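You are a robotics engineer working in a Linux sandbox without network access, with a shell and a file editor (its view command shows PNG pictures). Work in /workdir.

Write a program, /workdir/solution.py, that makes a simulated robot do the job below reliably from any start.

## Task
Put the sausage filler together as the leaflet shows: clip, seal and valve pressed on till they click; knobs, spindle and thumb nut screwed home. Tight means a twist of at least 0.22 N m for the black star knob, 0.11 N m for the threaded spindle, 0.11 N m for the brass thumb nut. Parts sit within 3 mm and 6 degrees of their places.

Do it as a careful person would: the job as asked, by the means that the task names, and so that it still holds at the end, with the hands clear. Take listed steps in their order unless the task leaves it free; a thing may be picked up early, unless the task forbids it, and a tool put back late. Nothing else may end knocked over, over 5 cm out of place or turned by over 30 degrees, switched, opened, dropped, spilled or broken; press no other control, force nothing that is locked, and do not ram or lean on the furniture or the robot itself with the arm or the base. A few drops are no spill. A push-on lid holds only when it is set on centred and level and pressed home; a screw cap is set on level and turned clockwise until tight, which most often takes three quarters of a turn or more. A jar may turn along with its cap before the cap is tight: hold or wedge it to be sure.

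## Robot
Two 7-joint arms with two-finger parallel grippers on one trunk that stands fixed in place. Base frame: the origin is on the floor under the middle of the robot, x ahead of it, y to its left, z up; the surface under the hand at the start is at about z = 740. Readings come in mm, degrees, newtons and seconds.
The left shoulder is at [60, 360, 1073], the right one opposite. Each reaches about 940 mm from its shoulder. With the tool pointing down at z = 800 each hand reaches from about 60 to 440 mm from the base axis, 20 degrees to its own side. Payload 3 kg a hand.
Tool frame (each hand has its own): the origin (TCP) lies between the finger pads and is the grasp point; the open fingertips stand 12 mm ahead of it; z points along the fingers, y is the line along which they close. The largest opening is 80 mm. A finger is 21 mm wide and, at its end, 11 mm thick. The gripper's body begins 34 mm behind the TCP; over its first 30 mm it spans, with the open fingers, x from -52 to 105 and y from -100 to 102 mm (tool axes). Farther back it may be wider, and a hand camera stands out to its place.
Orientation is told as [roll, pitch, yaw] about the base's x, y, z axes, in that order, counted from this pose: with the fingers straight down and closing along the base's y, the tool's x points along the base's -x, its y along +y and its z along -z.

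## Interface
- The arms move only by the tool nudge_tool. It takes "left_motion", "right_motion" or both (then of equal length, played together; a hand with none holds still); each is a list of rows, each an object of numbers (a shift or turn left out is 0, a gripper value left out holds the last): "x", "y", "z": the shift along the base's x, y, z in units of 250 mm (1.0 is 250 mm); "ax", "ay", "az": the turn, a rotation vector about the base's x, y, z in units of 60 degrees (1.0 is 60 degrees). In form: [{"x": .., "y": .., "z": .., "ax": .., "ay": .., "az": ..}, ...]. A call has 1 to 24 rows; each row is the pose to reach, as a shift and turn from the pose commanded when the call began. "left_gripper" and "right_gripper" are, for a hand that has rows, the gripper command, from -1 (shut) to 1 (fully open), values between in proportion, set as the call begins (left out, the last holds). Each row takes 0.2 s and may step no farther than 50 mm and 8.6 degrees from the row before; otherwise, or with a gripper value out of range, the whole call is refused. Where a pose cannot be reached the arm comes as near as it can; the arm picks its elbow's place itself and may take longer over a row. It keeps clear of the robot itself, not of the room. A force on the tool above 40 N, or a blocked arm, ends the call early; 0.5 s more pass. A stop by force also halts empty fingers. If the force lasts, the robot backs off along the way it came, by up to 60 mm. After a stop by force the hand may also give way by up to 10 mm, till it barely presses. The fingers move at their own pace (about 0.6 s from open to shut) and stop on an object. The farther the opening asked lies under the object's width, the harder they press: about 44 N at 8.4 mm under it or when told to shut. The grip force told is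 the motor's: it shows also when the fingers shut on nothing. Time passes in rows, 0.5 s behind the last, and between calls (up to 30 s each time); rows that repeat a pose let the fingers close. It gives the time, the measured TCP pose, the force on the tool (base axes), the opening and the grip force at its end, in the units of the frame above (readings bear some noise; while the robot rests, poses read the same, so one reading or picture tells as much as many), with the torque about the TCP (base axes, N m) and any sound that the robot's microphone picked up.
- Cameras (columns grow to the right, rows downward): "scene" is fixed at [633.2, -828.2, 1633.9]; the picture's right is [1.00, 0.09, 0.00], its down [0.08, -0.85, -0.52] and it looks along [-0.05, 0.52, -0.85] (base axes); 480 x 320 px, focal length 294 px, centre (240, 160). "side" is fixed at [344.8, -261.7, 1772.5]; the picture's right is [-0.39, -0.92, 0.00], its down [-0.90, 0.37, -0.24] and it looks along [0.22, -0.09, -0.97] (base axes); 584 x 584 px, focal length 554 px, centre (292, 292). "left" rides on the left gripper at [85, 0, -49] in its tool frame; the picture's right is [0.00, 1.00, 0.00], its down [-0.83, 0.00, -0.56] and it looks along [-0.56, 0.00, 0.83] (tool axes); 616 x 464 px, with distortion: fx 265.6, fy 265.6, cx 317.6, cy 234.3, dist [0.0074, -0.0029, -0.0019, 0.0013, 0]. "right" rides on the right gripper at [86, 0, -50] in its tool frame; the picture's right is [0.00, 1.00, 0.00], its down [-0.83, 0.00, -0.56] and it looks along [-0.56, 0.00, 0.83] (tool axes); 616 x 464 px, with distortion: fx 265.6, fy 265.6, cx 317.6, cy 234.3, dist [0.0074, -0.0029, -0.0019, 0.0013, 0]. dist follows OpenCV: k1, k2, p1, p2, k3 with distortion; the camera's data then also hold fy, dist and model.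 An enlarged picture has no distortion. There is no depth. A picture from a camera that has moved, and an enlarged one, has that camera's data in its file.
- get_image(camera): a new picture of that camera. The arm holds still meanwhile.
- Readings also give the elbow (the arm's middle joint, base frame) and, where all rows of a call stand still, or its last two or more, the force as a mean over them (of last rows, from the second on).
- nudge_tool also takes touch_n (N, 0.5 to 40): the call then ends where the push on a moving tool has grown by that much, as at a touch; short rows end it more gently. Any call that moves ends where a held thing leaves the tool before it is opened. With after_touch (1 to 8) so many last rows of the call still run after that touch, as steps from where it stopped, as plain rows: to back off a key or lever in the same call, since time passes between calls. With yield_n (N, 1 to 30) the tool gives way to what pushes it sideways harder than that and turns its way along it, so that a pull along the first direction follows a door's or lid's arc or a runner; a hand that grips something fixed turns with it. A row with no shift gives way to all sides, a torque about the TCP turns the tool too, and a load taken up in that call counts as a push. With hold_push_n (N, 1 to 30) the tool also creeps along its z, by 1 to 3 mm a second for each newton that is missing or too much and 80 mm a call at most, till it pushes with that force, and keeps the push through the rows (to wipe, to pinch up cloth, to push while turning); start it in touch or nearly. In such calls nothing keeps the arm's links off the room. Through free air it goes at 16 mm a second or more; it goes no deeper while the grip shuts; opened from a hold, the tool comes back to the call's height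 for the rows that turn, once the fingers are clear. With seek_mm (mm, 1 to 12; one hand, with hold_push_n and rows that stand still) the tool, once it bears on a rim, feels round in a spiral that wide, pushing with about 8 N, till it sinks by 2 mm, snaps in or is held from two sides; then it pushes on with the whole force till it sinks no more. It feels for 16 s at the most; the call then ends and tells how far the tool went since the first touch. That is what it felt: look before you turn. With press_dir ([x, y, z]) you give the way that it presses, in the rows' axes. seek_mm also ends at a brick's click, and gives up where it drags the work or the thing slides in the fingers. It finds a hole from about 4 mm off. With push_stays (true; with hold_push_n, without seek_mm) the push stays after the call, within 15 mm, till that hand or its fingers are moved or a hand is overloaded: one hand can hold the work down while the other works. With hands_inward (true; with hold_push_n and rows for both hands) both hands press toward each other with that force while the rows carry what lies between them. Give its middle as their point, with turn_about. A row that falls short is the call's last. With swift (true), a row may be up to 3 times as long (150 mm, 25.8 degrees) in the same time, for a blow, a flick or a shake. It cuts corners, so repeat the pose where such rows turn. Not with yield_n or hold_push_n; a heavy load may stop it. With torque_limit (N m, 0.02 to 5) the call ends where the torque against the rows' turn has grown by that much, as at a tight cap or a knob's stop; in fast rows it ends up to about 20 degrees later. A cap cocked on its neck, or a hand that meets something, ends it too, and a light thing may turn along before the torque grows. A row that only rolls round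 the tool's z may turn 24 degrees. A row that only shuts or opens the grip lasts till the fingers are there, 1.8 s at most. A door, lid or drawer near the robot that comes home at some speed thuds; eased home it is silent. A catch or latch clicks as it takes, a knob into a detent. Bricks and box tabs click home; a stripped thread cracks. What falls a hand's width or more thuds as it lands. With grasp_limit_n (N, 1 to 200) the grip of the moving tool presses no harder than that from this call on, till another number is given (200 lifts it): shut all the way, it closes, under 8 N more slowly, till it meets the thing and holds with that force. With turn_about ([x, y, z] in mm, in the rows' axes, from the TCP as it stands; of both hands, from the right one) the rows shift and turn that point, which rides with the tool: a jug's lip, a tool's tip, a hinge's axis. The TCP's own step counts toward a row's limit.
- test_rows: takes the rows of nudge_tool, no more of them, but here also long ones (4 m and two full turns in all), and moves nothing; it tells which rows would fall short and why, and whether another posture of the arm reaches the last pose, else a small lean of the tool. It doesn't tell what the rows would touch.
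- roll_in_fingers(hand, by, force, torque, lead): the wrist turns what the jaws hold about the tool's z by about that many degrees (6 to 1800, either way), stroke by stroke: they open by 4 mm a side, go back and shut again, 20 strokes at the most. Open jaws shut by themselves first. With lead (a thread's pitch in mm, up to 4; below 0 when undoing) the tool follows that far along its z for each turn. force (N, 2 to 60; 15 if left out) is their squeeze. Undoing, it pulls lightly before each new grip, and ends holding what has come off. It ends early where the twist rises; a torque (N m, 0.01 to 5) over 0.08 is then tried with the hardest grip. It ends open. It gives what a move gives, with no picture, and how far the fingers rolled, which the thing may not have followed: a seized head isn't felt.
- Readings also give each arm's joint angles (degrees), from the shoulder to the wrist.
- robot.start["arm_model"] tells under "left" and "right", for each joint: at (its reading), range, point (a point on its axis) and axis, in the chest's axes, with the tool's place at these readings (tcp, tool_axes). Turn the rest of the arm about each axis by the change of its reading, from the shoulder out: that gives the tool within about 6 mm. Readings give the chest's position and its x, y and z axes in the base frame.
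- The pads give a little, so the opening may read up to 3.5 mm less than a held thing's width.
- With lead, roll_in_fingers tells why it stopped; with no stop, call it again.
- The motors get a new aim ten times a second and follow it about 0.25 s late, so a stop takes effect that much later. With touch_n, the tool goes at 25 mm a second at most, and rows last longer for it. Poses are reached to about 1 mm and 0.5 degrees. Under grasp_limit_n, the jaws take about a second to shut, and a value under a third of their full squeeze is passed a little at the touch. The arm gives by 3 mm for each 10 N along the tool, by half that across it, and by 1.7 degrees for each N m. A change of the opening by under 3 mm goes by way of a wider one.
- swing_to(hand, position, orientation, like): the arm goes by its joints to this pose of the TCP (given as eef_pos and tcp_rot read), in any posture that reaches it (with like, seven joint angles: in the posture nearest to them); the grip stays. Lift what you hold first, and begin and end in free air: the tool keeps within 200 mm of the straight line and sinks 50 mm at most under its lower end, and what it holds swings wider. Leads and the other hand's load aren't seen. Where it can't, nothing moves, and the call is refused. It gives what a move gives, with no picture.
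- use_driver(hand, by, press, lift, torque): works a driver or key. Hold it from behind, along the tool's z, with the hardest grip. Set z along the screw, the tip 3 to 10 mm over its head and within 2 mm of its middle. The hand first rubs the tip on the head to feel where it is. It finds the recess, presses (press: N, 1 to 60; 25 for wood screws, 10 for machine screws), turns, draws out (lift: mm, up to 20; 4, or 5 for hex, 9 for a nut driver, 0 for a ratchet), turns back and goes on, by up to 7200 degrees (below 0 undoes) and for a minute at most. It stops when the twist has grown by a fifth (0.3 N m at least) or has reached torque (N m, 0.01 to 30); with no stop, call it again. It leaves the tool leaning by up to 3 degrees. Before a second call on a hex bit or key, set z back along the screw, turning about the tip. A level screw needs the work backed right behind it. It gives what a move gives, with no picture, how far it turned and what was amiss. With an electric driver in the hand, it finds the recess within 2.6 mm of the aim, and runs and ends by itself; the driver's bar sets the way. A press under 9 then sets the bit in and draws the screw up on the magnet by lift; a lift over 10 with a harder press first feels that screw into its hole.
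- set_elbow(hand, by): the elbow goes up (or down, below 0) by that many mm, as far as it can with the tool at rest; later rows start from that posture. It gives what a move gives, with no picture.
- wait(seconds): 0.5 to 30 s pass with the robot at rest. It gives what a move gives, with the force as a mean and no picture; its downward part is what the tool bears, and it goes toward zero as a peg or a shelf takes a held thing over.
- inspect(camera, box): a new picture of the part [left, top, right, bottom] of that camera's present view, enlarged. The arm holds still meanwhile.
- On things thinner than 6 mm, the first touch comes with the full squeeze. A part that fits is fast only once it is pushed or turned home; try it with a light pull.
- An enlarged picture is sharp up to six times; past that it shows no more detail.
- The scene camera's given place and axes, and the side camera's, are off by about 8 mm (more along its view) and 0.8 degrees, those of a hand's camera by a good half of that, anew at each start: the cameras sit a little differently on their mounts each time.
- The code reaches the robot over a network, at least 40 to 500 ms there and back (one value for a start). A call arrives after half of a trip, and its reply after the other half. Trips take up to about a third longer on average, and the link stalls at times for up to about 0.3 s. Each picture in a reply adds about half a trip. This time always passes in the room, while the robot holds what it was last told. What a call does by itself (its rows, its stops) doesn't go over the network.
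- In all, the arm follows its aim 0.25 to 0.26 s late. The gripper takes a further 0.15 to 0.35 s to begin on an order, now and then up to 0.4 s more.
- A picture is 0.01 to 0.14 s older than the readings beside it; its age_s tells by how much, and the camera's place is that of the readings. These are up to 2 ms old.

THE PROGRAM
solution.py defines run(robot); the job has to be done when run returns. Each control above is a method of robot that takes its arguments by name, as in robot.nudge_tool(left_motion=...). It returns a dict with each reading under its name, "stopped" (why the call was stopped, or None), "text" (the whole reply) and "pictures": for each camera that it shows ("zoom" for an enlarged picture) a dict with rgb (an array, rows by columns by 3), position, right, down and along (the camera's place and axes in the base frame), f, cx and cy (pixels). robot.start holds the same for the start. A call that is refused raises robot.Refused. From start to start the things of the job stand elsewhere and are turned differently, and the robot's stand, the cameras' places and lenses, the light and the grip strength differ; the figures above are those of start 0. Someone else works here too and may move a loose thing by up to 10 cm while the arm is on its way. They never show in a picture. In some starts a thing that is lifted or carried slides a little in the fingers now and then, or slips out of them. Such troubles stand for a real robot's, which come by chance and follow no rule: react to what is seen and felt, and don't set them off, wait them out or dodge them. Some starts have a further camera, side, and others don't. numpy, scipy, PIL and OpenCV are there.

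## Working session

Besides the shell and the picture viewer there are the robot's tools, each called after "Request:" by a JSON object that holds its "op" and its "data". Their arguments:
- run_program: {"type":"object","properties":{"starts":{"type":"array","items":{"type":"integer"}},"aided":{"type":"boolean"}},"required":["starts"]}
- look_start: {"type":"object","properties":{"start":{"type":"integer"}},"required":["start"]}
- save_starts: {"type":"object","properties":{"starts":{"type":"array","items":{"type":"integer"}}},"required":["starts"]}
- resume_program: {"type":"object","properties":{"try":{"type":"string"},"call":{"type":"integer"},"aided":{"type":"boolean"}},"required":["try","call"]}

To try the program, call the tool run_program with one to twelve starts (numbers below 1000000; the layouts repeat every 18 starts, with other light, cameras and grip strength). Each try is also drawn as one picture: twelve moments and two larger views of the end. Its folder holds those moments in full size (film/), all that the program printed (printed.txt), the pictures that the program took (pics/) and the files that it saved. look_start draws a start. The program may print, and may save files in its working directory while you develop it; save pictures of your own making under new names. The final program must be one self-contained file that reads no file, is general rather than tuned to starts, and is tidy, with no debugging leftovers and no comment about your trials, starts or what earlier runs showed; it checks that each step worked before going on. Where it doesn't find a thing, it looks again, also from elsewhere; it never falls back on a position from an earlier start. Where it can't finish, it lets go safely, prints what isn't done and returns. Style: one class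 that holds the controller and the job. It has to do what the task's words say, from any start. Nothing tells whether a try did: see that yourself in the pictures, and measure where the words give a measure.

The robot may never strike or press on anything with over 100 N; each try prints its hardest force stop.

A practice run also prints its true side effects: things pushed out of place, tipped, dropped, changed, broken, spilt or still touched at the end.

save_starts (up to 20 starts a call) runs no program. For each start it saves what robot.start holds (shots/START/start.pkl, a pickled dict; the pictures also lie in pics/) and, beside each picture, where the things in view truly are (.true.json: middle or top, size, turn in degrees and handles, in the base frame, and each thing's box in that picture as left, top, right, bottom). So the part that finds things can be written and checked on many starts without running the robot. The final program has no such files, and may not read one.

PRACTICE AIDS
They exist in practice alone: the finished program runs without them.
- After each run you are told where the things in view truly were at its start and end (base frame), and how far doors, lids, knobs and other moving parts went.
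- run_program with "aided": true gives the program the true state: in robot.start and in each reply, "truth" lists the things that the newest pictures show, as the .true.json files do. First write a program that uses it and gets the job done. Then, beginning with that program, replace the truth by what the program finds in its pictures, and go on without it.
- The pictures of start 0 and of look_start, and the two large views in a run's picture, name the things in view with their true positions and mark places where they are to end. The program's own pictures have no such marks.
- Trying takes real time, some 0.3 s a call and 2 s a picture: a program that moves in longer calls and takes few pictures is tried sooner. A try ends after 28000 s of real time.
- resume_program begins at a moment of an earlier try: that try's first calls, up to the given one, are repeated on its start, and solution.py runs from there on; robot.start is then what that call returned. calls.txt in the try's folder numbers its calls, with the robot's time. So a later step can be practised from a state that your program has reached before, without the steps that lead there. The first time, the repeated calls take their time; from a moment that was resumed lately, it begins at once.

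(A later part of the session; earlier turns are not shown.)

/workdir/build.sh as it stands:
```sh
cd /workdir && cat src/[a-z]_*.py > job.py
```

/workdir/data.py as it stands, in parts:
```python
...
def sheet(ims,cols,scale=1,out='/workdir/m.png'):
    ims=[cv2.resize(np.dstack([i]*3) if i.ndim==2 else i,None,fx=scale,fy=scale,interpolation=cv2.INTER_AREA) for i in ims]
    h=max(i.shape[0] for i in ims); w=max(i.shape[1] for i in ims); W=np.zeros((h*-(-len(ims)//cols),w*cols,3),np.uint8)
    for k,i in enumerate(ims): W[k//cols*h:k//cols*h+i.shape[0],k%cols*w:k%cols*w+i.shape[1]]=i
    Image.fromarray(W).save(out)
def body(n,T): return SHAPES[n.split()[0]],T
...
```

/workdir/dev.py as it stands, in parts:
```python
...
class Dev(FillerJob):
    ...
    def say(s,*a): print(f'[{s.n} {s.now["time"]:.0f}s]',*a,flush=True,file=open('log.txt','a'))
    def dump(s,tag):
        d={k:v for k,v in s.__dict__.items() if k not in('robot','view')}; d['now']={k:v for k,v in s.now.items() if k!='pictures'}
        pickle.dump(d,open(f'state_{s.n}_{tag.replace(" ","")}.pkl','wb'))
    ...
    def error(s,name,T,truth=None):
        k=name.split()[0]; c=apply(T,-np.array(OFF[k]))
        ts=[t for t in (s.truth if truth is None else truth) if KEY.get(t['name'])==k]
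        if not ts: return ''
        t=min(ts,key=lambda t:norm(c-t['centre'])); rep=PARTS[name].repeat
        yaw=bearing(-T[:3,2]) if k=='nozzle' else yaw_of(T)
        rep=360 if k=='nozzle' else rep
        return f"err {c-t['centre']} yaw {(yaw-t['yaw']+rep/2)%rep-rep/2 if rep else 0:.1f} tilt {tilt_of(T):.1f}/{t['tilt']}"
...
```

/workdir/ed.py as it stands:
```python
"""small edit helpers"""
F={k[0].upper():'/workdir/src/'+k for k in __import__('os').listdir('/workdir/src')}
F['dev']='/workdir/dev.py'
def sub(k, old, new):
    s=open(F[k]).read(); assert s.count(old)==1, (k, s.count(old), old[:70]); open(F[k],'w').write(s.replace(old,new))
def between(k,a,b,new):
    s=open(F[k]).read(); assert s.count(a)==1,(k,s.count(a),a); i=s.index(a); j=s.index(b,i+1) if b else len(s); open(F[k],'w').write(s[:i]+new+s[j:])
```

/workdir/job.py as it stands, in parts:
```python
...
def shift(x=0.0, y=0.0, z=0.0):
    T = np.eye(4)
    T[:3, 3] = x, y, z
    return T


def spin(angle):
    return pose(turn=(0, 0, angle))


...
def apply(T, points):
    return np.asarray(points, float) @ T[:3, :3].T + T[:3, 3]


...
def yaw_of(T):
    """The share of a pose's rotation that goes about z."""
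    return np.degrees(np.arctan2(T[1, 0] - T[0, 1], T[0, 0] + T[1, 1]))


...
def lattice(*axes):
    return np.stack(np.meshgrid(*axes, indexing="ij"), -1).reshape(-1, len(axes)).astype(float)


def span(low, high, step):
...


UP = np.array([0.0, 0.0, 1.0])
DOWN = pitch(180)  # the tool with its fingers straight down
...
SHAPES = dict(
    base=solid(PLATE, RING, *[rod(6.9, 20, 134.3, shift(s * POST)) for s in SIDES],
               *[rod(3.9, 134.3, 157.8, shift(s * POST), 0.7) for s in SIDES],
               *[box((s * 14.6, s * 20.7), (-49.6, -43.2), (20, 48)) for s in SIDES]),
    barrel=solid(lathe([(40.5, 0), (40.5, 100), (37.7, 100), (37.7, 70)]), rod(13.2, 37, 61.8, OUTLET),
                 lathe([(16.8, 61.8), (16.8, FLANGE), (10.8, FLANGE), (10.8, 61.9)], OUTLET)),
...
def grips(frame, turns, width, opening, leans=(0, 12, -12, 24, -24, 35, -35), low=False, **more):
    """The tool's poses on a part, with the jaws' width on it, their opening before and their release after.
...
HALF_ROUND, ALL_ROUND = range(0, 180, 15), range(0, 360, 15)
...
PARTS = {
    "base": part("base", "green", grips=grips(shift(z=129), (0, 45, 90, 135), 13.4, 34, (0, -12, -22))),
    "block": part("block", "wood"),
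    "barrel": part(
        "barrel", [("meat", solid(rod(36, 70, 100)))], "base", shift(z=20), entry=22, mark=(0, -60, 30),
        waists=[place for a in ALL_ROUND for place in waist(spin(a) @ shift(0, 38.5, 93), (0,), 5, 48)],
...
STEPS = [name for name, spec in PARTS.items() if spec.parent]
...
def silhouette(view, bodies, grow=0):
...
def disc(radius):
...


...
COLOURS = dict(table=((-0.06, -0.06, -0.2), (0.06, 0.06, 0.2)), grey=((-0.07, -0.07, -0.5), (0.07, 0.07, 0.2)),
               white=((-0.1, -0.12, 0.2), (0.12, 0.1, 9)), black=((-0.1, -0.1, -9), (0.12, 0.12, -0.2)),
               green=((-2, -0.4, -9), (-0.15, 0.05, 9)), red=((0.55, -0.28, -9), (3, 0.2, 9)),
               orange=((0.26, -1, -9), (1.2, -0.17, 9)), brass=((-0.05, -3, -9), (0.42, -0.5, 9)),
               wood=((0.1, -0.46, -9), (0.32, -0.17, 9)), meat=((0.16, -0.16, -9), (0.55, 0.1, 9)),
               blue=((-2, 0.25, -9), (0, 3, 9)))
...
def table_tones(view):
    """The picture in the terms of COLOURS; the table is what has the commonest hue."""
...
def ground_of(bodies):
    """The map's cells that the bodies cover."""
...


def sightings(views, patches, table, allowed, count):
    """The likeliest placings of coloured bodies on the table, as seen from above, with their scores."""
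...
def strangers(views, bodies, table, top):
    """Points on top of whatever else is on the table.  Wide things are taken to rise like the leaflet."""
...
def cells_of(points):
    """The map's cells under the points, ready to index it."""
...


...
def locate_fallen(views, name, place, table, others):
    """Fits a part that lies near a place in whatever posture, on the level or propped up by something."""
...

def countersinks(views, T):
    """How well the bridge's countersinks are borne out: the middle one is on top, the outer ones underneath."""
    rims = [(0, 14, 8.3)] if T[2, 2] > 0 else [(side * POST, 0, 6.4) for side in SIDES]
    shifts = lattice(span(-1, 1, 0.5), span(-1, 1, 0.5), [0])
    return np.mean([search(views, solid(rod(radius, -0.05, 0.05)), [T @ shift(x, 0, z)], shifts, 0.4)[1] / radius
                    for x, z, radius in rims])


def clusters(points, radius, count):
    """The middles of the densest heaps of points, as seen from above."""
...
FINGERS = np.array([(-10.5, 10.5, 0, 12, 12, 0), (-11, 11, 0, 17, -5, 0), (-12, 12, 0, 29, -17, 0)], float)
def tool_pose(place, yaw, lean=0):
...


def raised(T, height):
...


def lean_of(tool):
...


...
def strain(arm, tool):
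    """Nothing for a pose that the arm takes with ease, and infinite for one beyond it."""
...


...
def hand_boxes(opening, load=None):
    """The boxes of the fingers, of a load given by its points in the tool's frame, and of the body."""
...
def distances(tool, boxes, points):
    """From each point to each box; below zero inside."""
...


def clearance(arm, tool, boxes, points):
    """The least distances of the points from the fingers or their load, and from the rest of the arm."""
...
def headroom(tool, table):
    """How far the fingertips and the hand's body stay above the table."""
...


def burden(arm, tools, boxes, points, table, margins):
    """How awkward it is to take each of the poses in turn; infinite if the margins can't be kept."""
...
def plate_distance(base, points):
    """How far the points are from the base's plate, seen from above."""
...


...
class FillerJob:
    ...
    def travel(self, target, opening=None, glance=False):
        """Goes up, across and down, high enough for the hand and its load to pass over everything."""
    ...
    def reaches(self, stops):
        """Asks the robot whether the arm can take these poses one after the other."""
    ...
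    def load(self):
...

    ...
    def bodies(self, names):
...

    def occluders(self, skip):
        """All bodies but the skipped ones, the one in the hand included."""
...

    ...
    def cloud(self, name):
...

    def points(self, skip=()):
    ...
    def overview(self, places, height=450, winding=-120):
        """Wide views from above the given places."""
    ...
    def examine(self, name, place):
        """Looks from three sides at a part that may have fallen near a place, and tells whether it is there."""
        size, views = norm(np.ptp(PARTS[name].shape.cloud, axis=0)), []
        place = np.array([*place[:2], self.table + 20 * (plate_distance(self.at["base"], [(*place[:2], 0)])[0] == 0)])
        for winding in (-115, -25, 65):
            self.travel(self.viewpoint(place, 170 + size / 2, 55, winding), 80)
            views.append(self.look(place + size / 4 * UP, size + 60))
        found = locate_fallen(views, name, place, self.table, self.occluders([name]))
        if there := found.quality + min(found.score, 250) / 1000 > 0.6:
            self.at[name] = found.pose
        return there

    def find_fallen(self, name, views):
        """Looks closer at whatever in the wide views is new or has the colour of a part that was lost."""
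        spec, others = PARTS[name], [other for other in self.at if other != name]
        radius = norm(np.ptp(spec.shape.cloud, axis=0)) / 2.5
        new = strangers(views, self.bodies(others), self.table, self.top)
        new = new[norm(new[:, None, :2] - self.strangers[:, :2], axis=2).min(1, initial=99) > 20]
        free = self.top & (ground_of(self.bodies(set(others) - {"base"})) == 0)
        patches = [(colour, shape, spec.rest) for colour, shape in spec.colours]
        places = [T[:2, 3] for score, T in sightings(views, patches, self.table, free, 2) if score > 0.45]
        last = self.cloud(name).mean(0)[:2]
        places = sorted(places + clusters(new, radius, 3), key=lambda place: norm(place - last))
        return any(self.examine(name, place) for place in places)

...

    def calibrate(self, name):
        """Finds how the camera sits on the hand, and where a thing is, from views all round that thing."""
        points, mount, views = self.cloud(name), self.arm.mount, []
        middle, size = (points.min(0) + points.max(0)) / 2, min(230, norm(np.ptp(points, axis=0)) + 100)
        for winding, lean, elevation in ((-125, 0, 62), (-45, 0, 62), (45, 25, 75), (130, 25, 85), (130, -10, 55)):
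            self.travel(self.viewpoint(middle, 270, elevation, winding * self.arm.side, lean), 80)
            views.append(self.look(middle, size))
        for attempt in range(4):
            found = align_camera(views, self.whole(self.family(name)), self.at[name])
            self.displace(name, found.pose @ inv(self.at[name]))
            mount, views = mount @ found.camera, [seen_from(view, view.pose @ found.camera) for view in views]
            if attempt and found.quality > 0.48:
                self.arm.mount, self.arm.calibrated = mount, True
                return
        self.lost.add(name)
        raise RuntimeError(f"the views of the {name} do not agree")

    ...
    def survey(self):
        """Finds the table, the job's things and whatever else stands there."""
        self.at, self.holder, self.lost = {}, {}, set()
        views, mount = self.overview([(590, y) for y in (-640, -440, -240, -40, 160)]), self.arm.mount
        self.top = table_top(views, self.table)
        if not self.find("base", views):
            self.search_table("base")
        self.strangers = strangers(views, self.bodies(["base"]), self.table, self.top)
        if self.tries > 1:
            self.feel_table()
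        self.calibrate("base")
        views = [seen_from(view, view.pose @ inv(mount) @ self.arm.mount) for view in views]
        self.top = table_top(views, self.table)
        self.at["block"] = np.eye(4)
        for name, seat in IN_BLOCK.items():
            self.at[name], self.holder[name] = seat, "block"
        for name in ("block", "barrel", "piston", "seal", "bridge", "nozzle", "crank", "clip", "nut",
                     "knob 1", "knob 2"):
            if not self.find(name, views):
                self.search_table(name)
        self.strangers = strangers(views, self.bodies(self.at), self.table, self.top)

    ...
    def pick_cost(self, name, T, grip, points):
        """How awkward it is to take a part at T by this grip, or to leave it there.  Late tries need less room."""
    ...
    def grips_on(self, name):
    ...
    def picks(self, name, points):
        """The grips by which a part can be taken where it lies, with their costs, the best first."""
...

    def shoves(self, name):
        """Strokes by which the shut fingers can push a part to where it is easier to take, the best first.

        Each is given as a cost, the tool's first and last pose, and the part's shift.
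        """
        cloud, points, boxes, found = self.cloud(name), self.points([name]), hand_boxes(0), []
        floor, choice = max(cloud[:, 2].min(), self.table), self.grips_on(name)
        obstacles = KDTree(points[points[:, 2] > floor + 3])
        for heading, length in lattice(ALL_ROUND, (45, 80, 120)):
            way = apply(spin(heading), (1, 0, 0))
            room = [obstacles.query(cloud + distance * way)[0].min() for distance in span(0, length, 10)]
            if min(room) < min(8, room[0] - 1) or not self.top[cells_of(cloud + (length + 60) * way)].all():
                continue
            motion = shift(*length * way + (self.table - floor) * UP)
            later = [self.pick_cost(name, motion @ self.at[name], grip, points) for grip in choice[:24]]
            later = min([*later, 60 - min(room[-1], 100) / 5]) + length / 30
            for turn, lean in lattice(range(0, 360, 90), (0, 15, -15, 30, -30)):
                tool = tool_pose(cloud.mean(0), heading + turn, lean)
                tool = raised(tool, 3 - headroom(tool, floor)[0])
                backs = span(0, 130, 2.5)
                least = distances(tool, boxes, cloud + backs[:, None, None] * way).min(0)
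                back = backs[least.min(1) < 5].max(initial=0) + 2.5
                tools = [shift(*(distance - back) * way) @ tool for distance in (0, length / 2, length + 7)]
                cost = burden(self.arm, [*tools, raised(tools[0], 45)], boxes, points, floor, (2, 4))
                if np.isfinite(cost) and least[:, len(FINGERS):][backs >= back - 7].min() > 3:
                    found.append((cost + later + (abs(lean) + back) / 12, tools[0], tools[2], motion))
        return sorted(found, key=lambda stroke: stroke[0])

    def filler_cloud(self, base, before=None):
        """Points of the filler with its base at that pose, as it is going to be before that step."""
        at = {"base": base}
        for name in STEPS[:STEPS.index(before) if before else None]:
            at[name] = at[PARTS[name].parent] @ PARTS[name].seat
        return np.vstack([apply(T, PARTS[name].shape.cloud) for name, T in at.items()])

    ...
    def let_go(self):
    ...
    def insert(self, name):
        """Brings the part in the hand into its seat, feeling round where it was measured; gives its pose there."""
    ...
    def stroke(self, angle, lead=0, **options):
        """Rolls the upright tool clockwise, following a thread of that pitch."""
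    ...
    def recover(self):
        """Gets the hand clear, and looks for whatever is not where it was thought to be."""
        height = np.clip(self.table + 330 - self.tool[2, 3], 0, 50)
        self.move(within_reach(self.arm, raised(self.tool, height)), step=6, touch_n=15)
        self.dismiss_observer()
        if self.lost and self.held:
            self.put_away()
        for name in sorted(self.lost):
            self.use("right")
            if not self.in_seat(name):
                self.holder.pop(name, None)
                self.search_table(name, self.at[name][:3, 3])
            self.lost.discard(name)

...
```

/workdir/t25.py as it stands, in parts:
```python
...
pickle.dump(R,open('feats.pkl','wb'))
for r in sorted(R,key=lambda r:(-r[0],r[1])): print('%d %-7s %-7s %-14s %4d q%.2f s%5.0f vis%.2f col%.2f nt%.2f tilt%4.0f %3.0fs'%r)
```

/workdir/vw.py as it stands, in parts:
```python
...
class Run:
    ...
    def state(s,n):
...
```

```bash
cd /workdir; sed -i 's/(-r\[0\],r\[1\])/(not r[0],r[1])/' t25.py; python -c "
import pickle
R=pickle.load(open('feats.pkl','rb'))
for r in sorted(R,key=lambda r:(not r[0],r[1])): print('%d %-7s %-7s %.3s %.0d q%.2f s%5.0f vis%.2f col%.2f nt%.2f tilt%4.0f %3.0fs'%r)
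"
```

```text
1 barrel  barrel  042 173 q0.86 s  676 vis1.00 col0.71 nt0.68 tilt   0  62s
1 bridge  bridge  042 281 q0.65 s  379 vis1.00 col0.97 nt1.00 tilt   0  34s
1 bridge  bridge  042 340 q0.61 s  278 vis1.00 col0.97 nt1.00 tilt   4  31s
1 clip    clip    038 199 q0.86 s  310 vis1.00 col0.90 nt0.98 tilt 180  23s
1 clip    clip    038 219 q0.71 s  255 vis1.00 col0.89 nt0.98 tilt 180  21s
1 clip    clip    038 250 q0.84 s  273 vis1.00 col0.89 nt0.99 tilt 180  21s
1 clip    clip    043 291 q0.66 s  366 vis1.00 col0.87 nt0.98 tilt  91  20s
1 crank   crank   043 177 q0.89 s  474 vis0.91 col0.56 nt0.79 tilt  15  25s
1 knob 1  knob 1  042 350 q0.99 s  104 vis1.00 col0.62 nt0.63 tilt   0   4s
1 knob 2  knob 2  042 547 q0.98 s   89 vis1.00 col0.34 nt0.34 tilt   0   4s
1 nozzle  nozzle  043 133 q0.94 s  402 vis0.84 col0.89 nt0.93 tilt 103  12s
1 nozzle  nozzle  043 136 q0.95 s  465 vis1.00 col0.94 nt0.95 tilt 104  11s
1 nut     nut     042 732 q0.91 s   67 vis1.00 col0.92 nt0.99 tilt   1   9s
1 nut     nut     042 771 q0.90 s   61 vis1.00 col0.92 nt1.00 tilt   0   8s
1 nut     nut     043 394 q0.91 s  111 vis0.91 col0.88 nt0.99 tilt  75   4s
1 nut     nut     043 421 q0.92 s  113 vis0.89 col0.89 nt1.00 tilt  73   3s
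1 nut     nut     043 448 q0.93 s  129 vis0.94 col0.89 nt1.00 tilt  74   4s
1 piston  piston  043 231 q0.86 s  783 vis1.00 col0.88 nt0.90 tilt  24  16s
1 seal    seal    043 68 q0.88 s  710 vis1.00 col0.95 nt1.00 tilt  21  11s
1 seal    seal    043 93 q0.84 s  648 vis1.00 col0.92 nt1.00 tilt   0  11s
1 seal    seal    043 72 q0.90 s  647 vis1.00 col0.92 nt1.00 tilt  21  12s
0 bridge  nut     042 732 q0.21 s -172 vis1.00 col0.00 nt0.21 tilt  97  25s
0 bridge  nut     042 771 q0.17 s -186 vis1.00 col0.00 nt0.24 tilt  90  25s
0 bridge  clip    043 291 q0.34 s -117 vis0.77 col0.18 nt0.64 tilt 173  28s
0 bridge  knob 1  043 334 q0.41 s   14 vis1.00 col0.00 nt0.48 tilt 106  30s
0 bridge  nut     043 394 q0.65 s   50 vis0.51 col0.87 nt0.96 tilt  88  27s
0 bridge  seal    043 72 q0.18 s -169 vis0.50 col0.55 nt0.87 tilt 180  31s
0 bridge  nozzle  043 136 q0.34 s   92 vis0.90 col0.35 nt0.92 tilt  56  32s
0 clip    seal    043 68 q0.48 s   43 vis1.00 col0.00 nt0.88 tilt  88  20s
0 clip    nozzle  043 133 q0.40 s  117 vis0.85 col0.00 nt0.91 tilt  90  18s
0 clip    piston  043 231 q0.45 s   -1 vis1.00 col0.00 nt0.77 tilt  35  20s
0 crank   bridge  042 340 q0.29 s  -66 vis1.00 col0.02 nt0.92 tilt  10  22s
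0 crank   crank   043 194 q0.79 s   13 vis0.07 col0.63 nt0.71 tilt 107  17s
0 crank   nut     043 394 q0.51 s   21 vis0.86 col0.05 nt0.68 tilt 160  22s
0 crank   nut     043 421 q0.51 s   43 vis0.82 col0.05 nt0.80 tilt  22  24s
0 knob 1  clip    038 199 q0.38 s  -16 vis1.00 col0.03 nt0.79 tilt 109  10s
0 knob 1  nut     042 732 q0.55 s   -6 vis1.00 col0.09 nt0.75 tilt  67  11s
0 knob 1  barrel  042 173 q0.34 s  -39 vis1.00 col0.12 nt0.56 tilt  57   9s
0 knob 1  clip    043 291 q0.56 s   49 vis1.00 col0.07 nt0.86 tilt 109   9s
0 knob 1  knob 1  043 334 q0.54 s   10 vis1.00 col0.43 nt0.48 tilt 103  11s
0 knob 1  knob 1  043 346 q0.52 s    6 vis1.00 col0.18 nt0.55 tilt  62  10s
0 knob 1  knob 1  043 356 q0.61 s   30 vis1.00 col0.69 nt0.78 tilt 127   4s
0 knob 1  nut     043 421 q0.77 s   69 vis1.00 col0.47 nt0.61 tilt  48  10s
0 nozzle  clip    038 250 q0.37 s  -67 vis1.00 col0.00 nt0.44 tilt  10   9s
0 nozzle  knob 1  042 350 q0.30 s  -75 vis1.00 col0.00 nt0.29 tilt   9   9s
0 nozzle  seal    043 93 q0.30 s  -58 vis0.93 col0.01 nt0.30 tilt 144  11s
0 nozzle  piston  043 231 q0.50 s   64 vis1.00 col0.57 nt0.82 tilt  23  10s
0 nut     clip    038 219 q0.45 s   -8 vis1.00 col0.00 nt0.88 tilt   7   8s
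0 nut     clip    038 250 q0.48 s  -12 vis1.00 col0.00 nt0.99 tilt 105   8s
0 nut     barrel  042 173 q0.35 s   14 vis1.00 col0.00 nt0.79 tilt 143   9s
0 nut     bridge  042 281 q0.29 s   -7 vis1.00 col0.00 nt0.98 tilt  20  10s
0 nut     knob 2  042 547 q0.45 s   -2 vis1.00 col0.00 nt0.14 tilt  16   8s
0 nut     crank   043 194 q0.78 s   22 vis0.32 col0.00 nt0.98 tilt  55   7s
0 nut     knob 1  043 356 q0.83 s   34 vis1.00 col0.00 nt0.68 tilt  53   4s
0 piston  knob 1  043 334 q0.27 s -107 vis1.00 col0.08 nt0.32 tilt 180  15s
0 seal    clip    038 219 q0.11 s -329 vis1.00 col0.00 nt0.29 tilt   0  13s
0 seal    bridge  042 340 q0.22 s  -90 vis1.00 col0.00 nt0.58 tilt  88  10s
0 seal    nozzle  043 133 q0.35 s  -36 vis0.83 col0.00 nt0.82 tilt  90  10s
0 seal    crank   043 194 q0.70 s   27 vis0.17 col0.00 nt0.61 tilt  10   8s
0 seal    knob 1  043 346 q0.43 s   11 vis1.00 col0.00 nt0.57 tilt  73  12s
0 seal    nut     043 448 q0.46 s  -43 vis0.98 col0.05 nt0.66 tilt  86  13s
0 seal    crank   043 177 q0.41 s   23 vis0.94 col0.00 nt0.64 tilt  74  12s
0 spindle clip    038 199 q0.34 s  -30 vis1.00 col0.00 nt0.34 tilt   6  10s
0 spindle knob 2  042 547 q0.34 s  -57 vis1.00 col0.00 nt0.35 tilt  23   9s
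0 spindle knob 1  042 350 q0.24 s  -75 vis1.00 col0.00 nt0.21 tilt  20  10s
0 spindle seal    043 68 q0.43 s   -5 vis0.75 col0.00 nt0.99 tilt 108  10s
0 spindle seal    043 93 q0.36 s  -54 vis1.00 col0.00 nt0.50 tilt   9  11s
0 spindle knob 1  043 356 q0.53 s   18 vis1.00 col0.00 nt0.81 tilt  94   6s
0 spindle nut     043 448 q0.52 s   16 vis0.97 col0.00 nt0.72 tilt 160  11s
0 spindle seal    043 72 q0.31 s  -20 vis0.35 col0.00 nt1.00 tilt  85  10s
0 valve   nut     042 771 q0.64 s    6 vis1.00 col0.00 nt0.96 tilt 142   6s
0 valve   bridge  042 281 q0.40 s   14 vis1.00 col0.00 nt1.00 tilt 148   6s
0 valve   knob 1  043 346 q0.65 s   73 vis1.00 col0.00 nt0.87 tilt  85   6s
0 valve   nozzle  043 136 q0.51 s   16 vis1.00 col0.00 nt0.83 tilt  39   6s
0 valve   crank   043 177 q0.40 s    5 vis1.00 col0.00 nt0.75 tilt  94   6s
```

```bash
cd /workdir; cat > e8.py <<'EOF'
from ed import *
sub('G','''        if there := found.quality + min(found.score, 250) / 1000 > 0.6:
''','''        if there := found.quality > 0.4 and found.score > 0.8 * size and has_colour(views, name, found.pose, others):
''')
sub('G','''        size, views = norm(np.ptp(PARTS[name].shape.cloud, axis=0)), []
        place = np''','''        size, others, views = norm(np.ptp(PARTS[name].shape.cloud, axis=0)), self.occluders([name]), []
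        place = np''')
sub('G','locate_fallen(views, name, place, self.table, self.occluders([name]))','locate_fallen(views, name, place, self.table, others)')
between('G','    def find_fallen(','    def calibrate(','''    def find_again(self, name, views):
        """Looks closer at whatever in the wide views is like a lost part or is new, and at where the part was."""
        spec, others = PARTS[name], [other for other in self.at if other != name]
        was, last = self.at[name], self.cloud(name).mean(0)[:2]
        if self.find(name, views) and self.examine(name, self.cloud(name).mean(0)):
            return True
        self.at[name] = was
        new = strangers(views, self.bodies(others), self.table, self.top)
        new = new[norm(new[:, None, :2] - self.strangers[:, :2], axis=2).min(1, initial=99) > 20]
        taken = ground_of(self.bodies(set(others) - {"base"}))
        taken[cells_of(self.strangers)] = 1
        patches = [(colour, shape, spec.rest) for colour, shape in spec.colours]
        seen = sightings(views, patches, self.table, self.top & (cv2.dilate(taken, disc(2)) == 0), 3)
        places = [apply(T @ spec.rest, spec.shape.cloud.mean(0))[:2] for score, T in seen if score > 0.45]
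        places += clusters(new, norm(np.ptp(spec.shape.cloud, axis=0)) / 2.5, 3)
        places.sort(key=lambda place: norm(place - last))
        places.insert(sum(norm(place - last) < 130 for place in places), last)
        return any(self.examine(name, place) for place in places)

    def search_table(self, name):
        """Looks for a thing round where it was, if that is known, then all over the table from two sides."""
        tours = [([(x, y) for y in (-700, -480, -260, -40, 180)], 420, winding)
                 for x, winding in ((480, -100), (700, -60))]
        if name in self.lost:
            tours.insert(0, (self.at[name][:2, 3] + [(-50, -90), (-50, 90), (40, 0)], 330, -100))
        find = self.find_again if name in self.lost and name in STEPS else self.find
        if not any(find(name, self.overview(*tour)) for tour in tours):
            raise RuntimeError(f"the {name} is not to be seen")

''')
sub('I','self.search_table(name, self.at[name][:3, 3])','self.search_table(name)')
sub('E','''def countersinks(''','''def has_colour(views, name, T, others):
    """Whether the pictures have a part's colours where it would be at T.  Steel takes on any colour."""
    shown = []
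    for view in views:
        tones, behind = table_tones(view), silhouette(view, [body for body in others if body[0] is not SHAPES["base"]])
        for colour, shape in PARTS[name].colours:
            area = silhouette(view, [(shape, T)]) & view.cache["clear"] & ~behind
            shown.append(cv2.inRange(tones, *COLOURS[colour])[area] > 0)
    return name in ("barrel", "spindle") or np.concatenate(shown).mean() > 0.15


def countersinks(''')
EOF
python e8.py; sh build.sh; ls runs/043_start22/state*; cat > t26.py <<'EOF'
from vw import *
from data import sheet
r=Run('043_start22'); s=r.state(136)
ns=[n for n in r.V if n<=136][-6:]
sheet([r.view(n).rgb for n in ns][-3:],3,0.7)
print(inv(s.at['base'])@s.at['nozzle'])
EOF
python t26.py
```

```text
runs/043_start22/state_136_found.pkl
runs/043_start22/state_136_trouble.pkl
runs/043_start22/state_137_trouble.pkl
runs/043_start22/state_138_trouble.pkl
runs/043_start22/state_177_found.pkl
runs/043_start22/state_34_survey.pkl
runs/043_start22/state_72_found.pkl
[[ -0.    1.    0.1  76.6]
 [  0.2   0.1  -1.  -67.1]
 [ -1.   -0.   -0.2  27.3]
 [  0.    0.    0.    1. ]]
```

View /workdir/m.png

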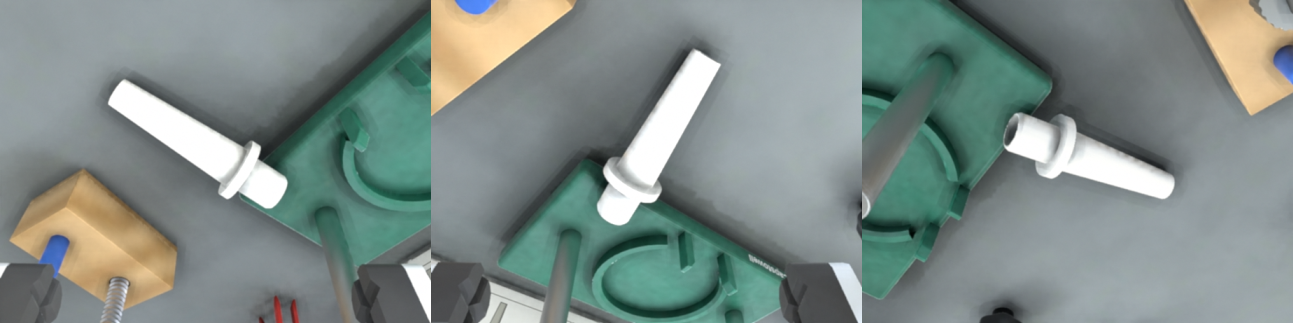

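```bash
cd /workdir; cat > t27.py <<'EOF'
from vw import *
r=Run('043_start22'); s=r.state(136)
name='nozzle'; T=s.at[name]; pts=s.points([name])
for g in PARTS[name].grips[::1]:
    tool=T@g.pose
    print(g.width,round(lean_of(tool)),'strain',round(strain(s.arm,tool),1),'head',np.round(headroom(tool,740),1),'clear',np.round(clearance(s.arm,tool,hand_boxes(g.opening),pts),1))
for k in (1,3,5):
    s.tries=k; print(k,len(s.picks(name,pts)))
t=time.time(); print(len(s.shoves(name)),time.time()-t)
EOF
python t27.py
```

```text
19.3 14 strain 0 head [ 7.5 42.4] clear [27.6 -7. ]
19.3 14 strain 0 head [ 7.5 42.4] clear [27.6 -7. ]
19.3 7 strain 0.1 head [ 9.7 45.3] clear [28.5 -6. ]
19.3 21 strain 0 head [ 7.9 29.3] clear [26.5 -8.6]
19.3 26 strain 0 head [ 8.2 38.5] clear [25.8 -8.6]
19.3 2 strain 0 head [11.2 46.5] clear [29.3  0.2]
19.3 6 strain 0.2 head [11.4 47. ] clear [ 30.9 -15.5]
19.3 34 strain 0 head [8.6 4.2] clear [24.1 -8.6]
19.3 39 strain 0 head [ 9.  25.9] clear [23.  -8.6]
19.3 11 strain 0 head [11.1 46.4] clear [31.9  0.6]
19.3 18 strain 0.3 head [10.6 37.3] clear [ 33.2 -15.7]
19.3 46 strain 0 head [  9.4 -18.7] clear [21.1 -8.6]
17.5 7 strain 0.0 head [ 7.  42.6] clear [21.  -4.2]
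17.5 21 strain 0 head [ 5.2 26.6] clear [20.1 -6.5]
17.5 26 strain 0 head [ 5.5 35.9] clear [20. -6.]
17.5 2 strain 0 head [ 8.6 43.8] clear [21.6 -2.5]
17.5 11 strain 0.2 head [ 8.4 43.7] clear [ 23.9 -13.1]
17.5 39 strain 0 head [ 6.3 -8.1] clear [20.  -4.1]
20 7 strain 0.2 head [17.  52.6] clear [ -0.9 -12.9]
20 21 strain 0 head [15.3 36.6] clear [-0.6  0.8]
20 26 strain 0.0 head [14.8 45.2] clear [ -0.9 -15.2]
20 2 strain 0 head [17.9 53.2] clear [-1.5 -3.2]
20 11 strain 0.3 head [16.4 51.7] clear [ -0.6 -27.7]
20 39 strain 0 head [14.3 -0.2] clear [-2.2  1.8]
1 0
3 0
5 0
0 21.748013257980347
```

```bash
cd /workdir; cat > e9.py <<'EOF'
from ed import *
between('H','    def shoves(','    def filler_cloud(','''    def slides(self, name, way, points):
        """The lengths by which a part has room to slide that way, each with how awkward it then is to take."""
        cloud, found = self.cloud(name), []
        obstacles = KDTree(points[points[:, 2] > cloud[:, 2].min() + 3] - 4 * UP)
        for length in (45, 80, 120):
            room = [obstacles.query(cloud + distance * way)[0].min() for distance in span(0, length, 10)]
            if min(room) > min(8, room[0] - 2) and self.top[cells_of(cloud + (length + 60) * way)].all():
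                T = shift(*length * way + (self.table - cloud[:, 2].min()) * UP) @ self.at[name]
                costs = [self.pick_cost(name, T, grip, points) for grip in self.grips_on(name)[:24]]
                found.append((length, min([*costs, 60 - min(room[-1], 100) / 5]) + length / 30))
        return found

    def shoves(self, name):
        """Strokes by which the shut fingers can push a part to where it is easier to take, the best first.

        Each is given as a cost, the tool's first and last pose, and the part's shift.
        """
        cloud, points, boxes, found = self.cloud(name), self.points([name]), hand_boxes(0), []
        floors, backs = [max(cloud[:, 2].min(), self.table)], span(0, 130, 2.5)
        if plate_distance(self.at["base"], cloud).min() < 15:
            floors.append(self.table + 20)
        for heading in ALL_ROUND:
            way = apply(spin(heading), (1, 0, 0))
            slides = self.slides(name, way, points)
            for turn, lean, floor in lattice(range(0, 360, 45), (0, 15, -15, 30, -30), floors) if slides else ():
                tool = tool_pose(cloud.mean(0), heading + turn, lean)
                tool = raised(tool, 3 - headroom(tool, floor)[0])
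                least = distances(tool, boxes, cloud + backs[:, None, None] * way).min(0)
                back = backs[least.min(1) < 5].max(initial=0) + 2.5
                if least.min() > -3 or least[:, len(FINGERS):][backs >= back - 7].min() < 3:
                    continue
                for length, later in slides:
                    tools = [shift(*(distance - back) * way) @ tool for distance in (0, length / 2, length + 7)]
                    cost = burden(self.arm, [*tools, raised(tools[0], 45)], boxes, points, floor, (2, 4))
                    if np.isinf(cost):
                        break
                    found.append((cost + later + (abs(lean) + back) / 12, tools[0], tools[2], shift(*length * way)))
        return sorted(found, key=lambda stroke: stroke[0])

''')
EOF
python e9.py; sh build.sh; cat > t27.py <<'EOF'
from vw import *
r=Run('043_start22'); s=r.state(136)
name='nozzle'; T=s.at[name]; pts=s.points([name])
for h in ALL_ROUND: print(h,[(l,round(c)) for l,c in s.slides(name,apply(spin(h),(1,0,0)),pts)],end='; ')
t=time.time(); S=s.shoves(name); print(len(S),time.time()-t)
for c,a,b,m in S[:5]: print(round(c,1),a[:3,3],b[:3,3],lean_of(a),yaw_of(a@DOWN))
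print(s.cloud(name).mean(0),T[:3,2])
EOF
python t27.py
```

```text
0 []; 15 []; 30 []; 45 []; 60 []; 75 []; 90 []; 105 [(45, 3), (80, 4), (120, 10)]; 120 [(45, 3), (80, 4), (120, 6)]; 135 [(45, 3), (80, 4), (120, 7)]; 150 [(45, 3), (80, 4), (120, 6)]; 165 [(45, 5), (80, 4), (120, 5)]; 180 [(45, 7), (80, 5), (120, 7)]; 195 [(45, 8), (80, 6)]; 210 [(45, 8), (80, 6)]; 225 [(45, 11)]; 240 [(45, 57)]; 255 [(45, 58)]; 270 [(45, 58)]; 285 []; 300 []; 315 []; 330 []; 345 []; 11 33.35909724235535
13.6 [ 574.2 -250.6  778.6] [ 560.7 -200.3  778.6] 29.999999999999964 150.0
15.1 [ 574.2 -250.6  778.6] [ 551.6 -166.5  778.6] 29.999999999999964 150.0
20.8 [ 574.2 -250.6  778.6] [ 541.3 -127.9  778.6] 29.999999999999964 150.0
66.5 [ 585.  -175.1  777.3] [ 559.  -220.2  777.3] 15.000000000000018 -30.00000000000003
66.7 [ 585.  -175.1  775. ] [ 559.  -220.2  775. ] 0.0 -30.00000000000003
[ 563.8 -211.9  763.2] [-1.  -0.1 -0.2]
```

```bash
cd /workdir; cat > sol_drop.py <<'EOF'
import os
os.environ['OMP_NUM_THREADS']=os.environ['OPENBLAS_NUM_THREADS']='1'
import sys; sys.path.insert(0,'/workdir')
from dev import *
class Drop(Dev):
    """practice: lets parts go near the filler on purpose, to rehearse the recovery"""
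    def examine(s,name,place):
        n=s.n; r=Dev.examine(s,name,place); f=FALLEN[0]
        s.say('   judged',name,r,f'q{f.quality:.2f} s/size {f.score/norm(np.ptp(PARTS[name].shape.cloud,axis=0)):.2f}',s.error(name,f.pose))
        pickle.dump(dict(name=name,place=place,first=n,last=s.n,truth=s.truth,at=s.at,table=s.table,there=r),open(f'ex_{s.n}.pkl','wb'))
        return r
    def insert(s,name):
        done=s.__dict__.setdefault('dropped',set())
        if name not in done and name!='barrel':
            done.add(name); rng=np.random.default_rng(int(abs(s.at['base'][0,3]*100))+len(done))
            if rng.uniform()<0.7:
                base=s.at['base']; shape=PARTS[name].shape
                for _ in range(200):
                    p=np.array([rng.uniform(-135,135),rng.uniform(-85,95),0])
                    if norm(p)<62 or plate_distance(np.eye(4),[p])[0]>22: continue
                    c=apply(s.load,shape.cloud.mean(0)); T=shift(*(apply(base,p)-c)[:2])@s.tool
                    T=raised(T,s.table+30-apply(s.load,shape.cloud)[:,2].min())
                    while min(clearance(s.arm,T,s.boxes(),s.points()))<14 or min(clearance(s.arm,T,hand_boxes(s.held.release),s.points()))<8: T=raised(T,8)
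                    if np.isfinite(strain(s.arm,T)) and s.reaches([raised(T,40),T]): break
                s.travel(T); s.say('DROP',name,p,'from',round(apply(s.load,shape.cloud)[:,2].min()-s.table)); s.let_go(); s.lost.add(name)
                raise RuntimeError(f'the {name} was let go')
        return Dev.insert(s,name)
FALLEN=[None]; _lf=job.locate_fallen
def lf(*a): FALLEN[0]=_lf(*a); return FALLEN[0]
job.locate_fallen=lf
def run(robot):
    j=Drop(robot)
    try: j.run()
    except Exception: traceback.print_exc(file=sys.stdout); j.dump('fail')
    j.say('real',time.time()-j.t0,'cpu',time.process_time())
EOF
cp sol_drop.py solution.py; cat > dl.sh <<'EOF'
for d in runs/$1*; do echo $d; grep -v "Trying again" $d/printed.txt | tail -3; grep -E "DROP|judged|TROUBLE|RECOV|SHOVE|shoved|take over|set down|Trace" $d/log.txt | grep -v "was let go" | sed -E 's/^\[([0-9]+) [0-9]+s\]/\1/; s/\[ +/[/g; s/ +/ /g; s/yaw \S+ //; s/!!!!! TROUBLE/!!/' | cut -c1-110; done
EOF
```

```text
(no output)
```

Request:
{"op": "run_program", "data": {"starts": [20,22,39,24], "aided": true}}

```text
start 20: the program ran to its end; ended at 3750 s after 1661 calls; force stops 0; side effects: fl crank was dropped, not set down; fl bridge was dropped, not set down; fl piston was dropped, not set down; picture: runs/044_start20/film.png
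truly, at the start (base frame, mm): green filler base middle [768.0, -214.0, 819.0], turned 6.0 degrees; filled steel barrel middle [547.0, 134.0, 790.0], turned 124.0 degrees; white nozzle middle [509.0, -75.0, 754.0], turned 60.0 degrees; white piston middle [788.0, 48.0, 760.0], turned 144.0 degrees; green bridge bar middle [615.0, -445.0, 747.0], turned -104.0 degrees; crank middle [512.0, -293.0, 762.0], turned -104.0 degrees; red nozzle clip middle [600.0, -208.0, 764.0], turned -31.0 degrees; orange seal ring middle [618.0, -38.0, 744.0], turned -31.0 degrees; blue air valve middle [816.0, -390.0, 781.0], turned -100.0 degrees; black star knob middle [641.0, -592.0, 753.0], turned 145.0 degrees; black star knob middle [709.0, -394.0, 753.0], turned 158.0 degrees; threaded spindle middle [867.0, -399.0, 803.0], turned -100.0 degrees; brass thumb nut middle [810.0, -496.0, 751.0], turned -141.0 degrees; three-armed crown middle [553.0, 285.0, 749.0], turned -90.0 degrees
truly, at the end (base frame, mm): green filler base middle [727.0, -251.0, 819.0], turned -26.0 degrees; filled steel barrel middle [720.0, -267.0, 810.0], turned -26.0 degrees; white nozzle middle [684.0, -341.0, 781.0], turned -25.0 degrees; white piston middle [726.0, -255.0, 850.0], turned -87.0 degrees; green bridge bar middle [725.0, -256.0, 881.0], turned -26.0 degrees; crank middle [753.0, -269.0, 988.0], turned -25.0 degrees; red nozzle clip middle [697.0, -315.0, 792.0], turned -26.0 degrees; orange seal ring middle [726.0, -255.0, 841.0], turned -54.0 degrees; blue air valve middle [727.0, -278.0, 854.0], turned 124.0 degrees; black star knob middle [657.0, -224.0, 901.0], turned -109.0 degrees; black star knob middle [792.0, -288.0, 901.0], turned -51.0 degrees; threaded spindle middle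 [725.0, -256.0, 929.0], turned -115.0 degrees; brass thumb nut middle [725.0, -256.0, 989.0], turned 151.0 degrees; blue dripping dish middle [140.0, -673.0, 754.0], turned -180.0 degrees; rotisserie middle [-10.0, -838.0, 807.0], turned -180.0 degrees
Trying again, since the nozzle was let go.
Trying again, since the fingers do not get the nozzle as they should.
Trying again, since the piston was let go.
Trying again, since the seal was let go.
Trying again, since the valve was let go.
Trying again, since the bridge was let go.
Trying again, since the crank needs another grip.
Trying again, since the knob 2 was let go.
Trying again, since the spindle does not sit in its place.
Trying again, since the spindle does not sit in its place.
Trying again, since the spindle does not sit in its place.
Trying again, since the spindle does not sit in its place.
Trying again, since the spindle does not sit in its place.
Trying again, since the spindle does not sit in its place.
Trying again, since the spindle does not sit in its place.
Trying again, since the crank was let go.
Trying again, since the nut was let go.
The filler is put together.

start 22: the program ran to its end; ended at 6400 s after 2323 calls; force stops 0; side effects: none; picture: runs/044_start22/film.png
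truly, at the start (base frame, mm): green filler base middle [655.0, -136.0, 819.0], turned -92.0 degrees; filled steel barrel middle [626.0, 86.0, 790.0], turned -161.0 degrees; white nozzle middle [480.0, -177.0, 754.0], turned 98.0 degrees; white piston middle [357.0, 84.0, 760.0], turned -1.0 degrees; green bridge bar middle [378.0, -417.0, 747.0], turned -114.0 degrees; crank middle [598.0, -563.0, 762.0], turned -27.0 degrees; red nozzle clip middle [719.0, -334.0, 764.0], turned 108.0 degrees; orange seal ring middle [460.0, 133.0, 744.0], turned 25.0 degrees; blue air valve middle [522.0, -314.0, 781.0], turned -108.0 degrees; black star knob middle [426.0, -73.0, 753.0], turned -1.0 degrees; black star knob middle [518.0, -53.0, 753.0], turned -99.0 degrees; threaded spindle middle [571.0, -331.0, 803.0], turned -108.0 degrees; brass thumb nut middle [405.0, -256.0, 751.0], turned -111.0 degrees; black crown knob middle [498.0, 315.0, 753.0], turned -90.0 degrees; three-armed crown middle [403.0, 285.0, 749.0], turned -90.0 degrees; spindle block middle [551.0, -324.0, 757.0], turned -108.0 degrees
truly, at the end (base frame, mm): green filler base middle [655.0, -136.0, 819.0], turned -92.0 degrees; filled steel barrel middle [637.0, -134.0, 810.0], turned -92.0 degrees; white nozzle middle [732.0, -86.0, 754.0], turned -178.0 degrees; white piston middle [357.0, 84.0, 760.0], turned -1.0 degrees; green bridge bar middle [378.0, -417.0, 747.0], turned -114.0 degrees; crank middle [598.0, -563.0, 762.0], turned -27.0 degrees; red nozzle clip middle [719.0, -334.0, 764.0], turned 108.0 degrees; orange seal ring middle [460.0, 133.0, 744.0], turned 25.0 degrees; blue air valve middle [522.0, -314.0, 781.0], turned -108.0 degrees; black star knob middle [426.0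, -73.0, 753.0], turned -1.0 degrees; black star knob middle [518.0, -53.0, 753.0], turned -99.0 degrees; threaded spindle middle [571.0, -331.0, 803.0], turned -108.0 degrees; brass thumb nut middle [405.0, -256.0, 751.0], turned -111.0 degrees; carrot round middle [395.0, 724.0, 761.0], turned -53.0 degrees; carrot round middle [473.0, 730.0, 761.0], turned 21.0 degrees; squash round middle [473.0, 655.0, 761.0], turned 21.0 degrees
Trying again, since the nozzle was let go.
Trying again, since the nozzle is not to be seen.
Trying again, since the nozzle is not to be seen.
Trying again, since the nozzle is not to be seen.
Trying again, since the nozzle is not to be seen.
Trying again, since the nozzle is not to be seen.
Trying again, since the nozzle is not to be seen.
Trying again, since the nozzle is not to be seen.
Giving up, since the nozzle is not to be seen. Not done: nozzle, clip, piston, seal, valve, bridge, knob 1, knob 2, spindle, crank, nut

start 39: the program ran to its end; ended at 1423 s after 560 calls; force stops 0; side effects: none; picture: runs/044_start39/film.png
truly, at the start (base frame, mm): green filler base middle [671.0, 47.0, 819.0], turned -104.0 degrees; filled steel barrel middle [516.0, -242.0, 790.0], turned 128.0 degrees; white nozzle middle [397.0, -234.0, 754.0], turned 90.0 degrees; white piston middle [422.0, 152.0, 760.0], turned -160.0 degrees; green bridge bar middle [449.0, -462.0, 747.0], turned 174.0 degrees; crank middle [673.0, -483.0, 762.0], turned 168.0 degrees; red nozzle clip middle [499.0, -353.0, 764.0], turned 170.0 degrees; orange seal ring middle [467.0, 37.0, 744.0], turned 48.0 degrees; blue air valve middle [592.0, -394.0, 781.0], turned -103.0 degrees; black star knob middle [477.0, -121.0, 753.0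], turned 94.0 degrees; black star knob middle [628.0, -315.0, 753.0], turned -177.0 degrees; threaded spindle middle [643.0, -405.0, 803.0], turned -103.0 degrees; brass thumb nut middle [664.0, -238.0, 751.0], turned -7.0 degrees; spindle block middle [621.0, -400.0, 757.0], turned -103.0 degrees; black crown knob middle [548.0, 315.0, 753.0], turned -90.0 degrees; three-armed crown middle [453.0, 285.0, 749.0], turned -90.0 degrees
truly, at the end (base frame, mm): green filler base middle [671.0, 47.0, 819.0], turned -104.0 degrees; filled steel barrel middle [654.0, 51.0, 810.0], turned -102.0 degrees; white nozzle middle [573.0, 69.0, 781.0], turned 78.0 degrees; white piston middle [666.0, 48.0, 850.0], turned -166.0 degrees; green bridge bar middle [449.0, -462.0, 747.0], turned 174.0 degrees; crank middle [673.0, -483.0, 762.0], turned 168.0 degrees; red nozzle clip middle [602.0, 63.0, 792.0], turned -103.0 degrees; orange seal ring middle [666.0, 48.0, 841.0], turned 64.0 degrees; blue air valve middle [680.0, -25.0, 766.0], turned -53.0 degrees; black star knob middle [476.0, -123.0, 753.0], turned 94.0 degrees; black star knob middle [628.0, -315.0, 753.0], turned -177.0 degrees; threaded spindle middle [643.0, -405.0, 803.0], turned -103.0 degrees; brass thumb nut middle [664.0, -238.0, 751.0], turned -7.0 degrees; steel skewer middle [428.0, 495.0, 823.0], turned -90.0 degrees; squash round middle [445.0, 650.0, 761.0], turned -90.0 degrees; blue dripping dish middle [40.0, -673.0, 754.0], turned -180.0 degrees
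Trying again, since the barrel is not where it was.
Trying again, since not in sight where it was: clip.
Trying again, since the nozzle was let go.
Trying again, since the piston was let go.
Trying again, since there is no way to take the piston.
Trying again, since there is no way to take the piston.
Trying again, since there is no way to take the piston.
Trying again, since the seal was let go.
Trying again, since the valve was let go.
Trying again, since there is no way to take the valve.
Trying again, since there is no way to take the valve.
Trying again, since there is no way to take the valve.
Trying again, since there is no way to take the valve.
Trying again, since there is no way to take the valve.
Trying again, since there is no way to take the valve.
Trying again, since there is no way to take the valve.
Trying again, since there is no way to take the valve.
Giving up, since there is no way to take the valve. Not done: valve, bridge, knob 1, knob 2, spindle, crank, nut

start 24: the program ran to its end; ended at 1360 s after 532 calls; force stops 0; side effects: none; picture: runs/044_start24/film.png
truly, at the start (base frame, mm): green filler base middle [608.0, -280.0, 819.0], turned -18.0 degrees; filled steel barrel middle [616.0, -43.0, 790.0], turned 160.0 degrees; white nozzle middle [404.0, -184.0, 754.0], turned 81.0 degrees; white piston middle [701.0, 205.0, 760.0], turned -172.0 degrees; green bridge bar middle [661.0, -554.0, 747.0], turned -137.0 degrees; crank middle [386.0, -310.0, 762.0], turned 34.0 degrees; red nozzle clip middle [511.0, -9.0, 764.0], turned -91.0 degrees; orange seal ring middle [468.0, 151.0, 744.0], turned -160.0 degrees; blue air valve middle [568.0, -430.0, 781.0], turned -86.0 degrees; black star knob middle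 [513.0, -103.0, 753.0], turned -56.0 degrees; black star knob middle [400.0, -501.0, 753.0], turned -98.0 degrees; threaded spindle middle [620.0, -427.0, 803.0], turned -86.0 degrees; brass thumb nut middle [406.0, -414.0, 751.0], turned -75.0 degrees; sausage filler leaflet middle [838.0, -120.0, 873.0], turned -89.0 degrees; spindle block middle [598.0, -428.0, 757.0], turned -86.0 degrees; black crown knob middle [498.0, 315.0, 753.0], turned -90.0 degrees
truly, at the end (base frame, mm): green filler base middle [559.0, -254.0, 819.0], turned -33.0 degrees; filled steel barrel middle [549.0, -269.0, 810.0], turned -32.0 degrees; white nozzle middle [506.0, -339.0, 781.0], turned 33.0 degrees; white piston middle [556.0, -259.0, 850.0], turned 9.0 degrees; green bridge bar middle [661.0, -554.0, 747.0], turned -137.0 degrees; crank middle [386.0, -310.0, 762.0], turned 34.0 degrees; red nozzle clip middle [521.0, -314.0, 792.0], turned 148.0 degrees; orange seal ring middle [483.0, -223.0, 767.0], turned -159.0 degrees; blue air valve middle [568.0, -430.0, 781.0], turned -86.0 degrees; black star knob middle [511.0, -80.0, 757.0], turned -7.0 degrees; black star knob middle [400.0, -501.0, 753.0], turned -98.0 degrees; threaded spindle middle [620.0, -427.0, 803.0], turned -86.0 degrees; brass thumb nut middle [406.0, -414.0, 751.0], turned -75.0 degrees; carrot round middle [395.0, 725.0, 761.0], turned -53.0 degrees; squash round middle [395.0, 650.0, 761.0], turned -90.0 degrees; steel skewer middle [378.0, 495.0, 823.0], turned -90.0 degrees
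Trying again, since the fingers do not get the nozzle as they should.
Trying again, since the clip was let go.
Trying again, since the piston was let go.
Trying again, since the seal was let go.
Trying again, since there is no way to take the seal.
Trying again, since there is no way to take the seal.
Trying again, since there is no way to take the seal.
Trying again, since there is no way to take the seal.
Trying again, since there is no way to take the seal.
Trying again, since there is no way to take the seal.
Trying again, since there is no way to take the seal.
Trying again, since there is no way to take the seal.
Giving up, since there is no way to take the seal. Not done: seal, valve, bridge, knob 1, knob 2, spindle, crank, nut
```

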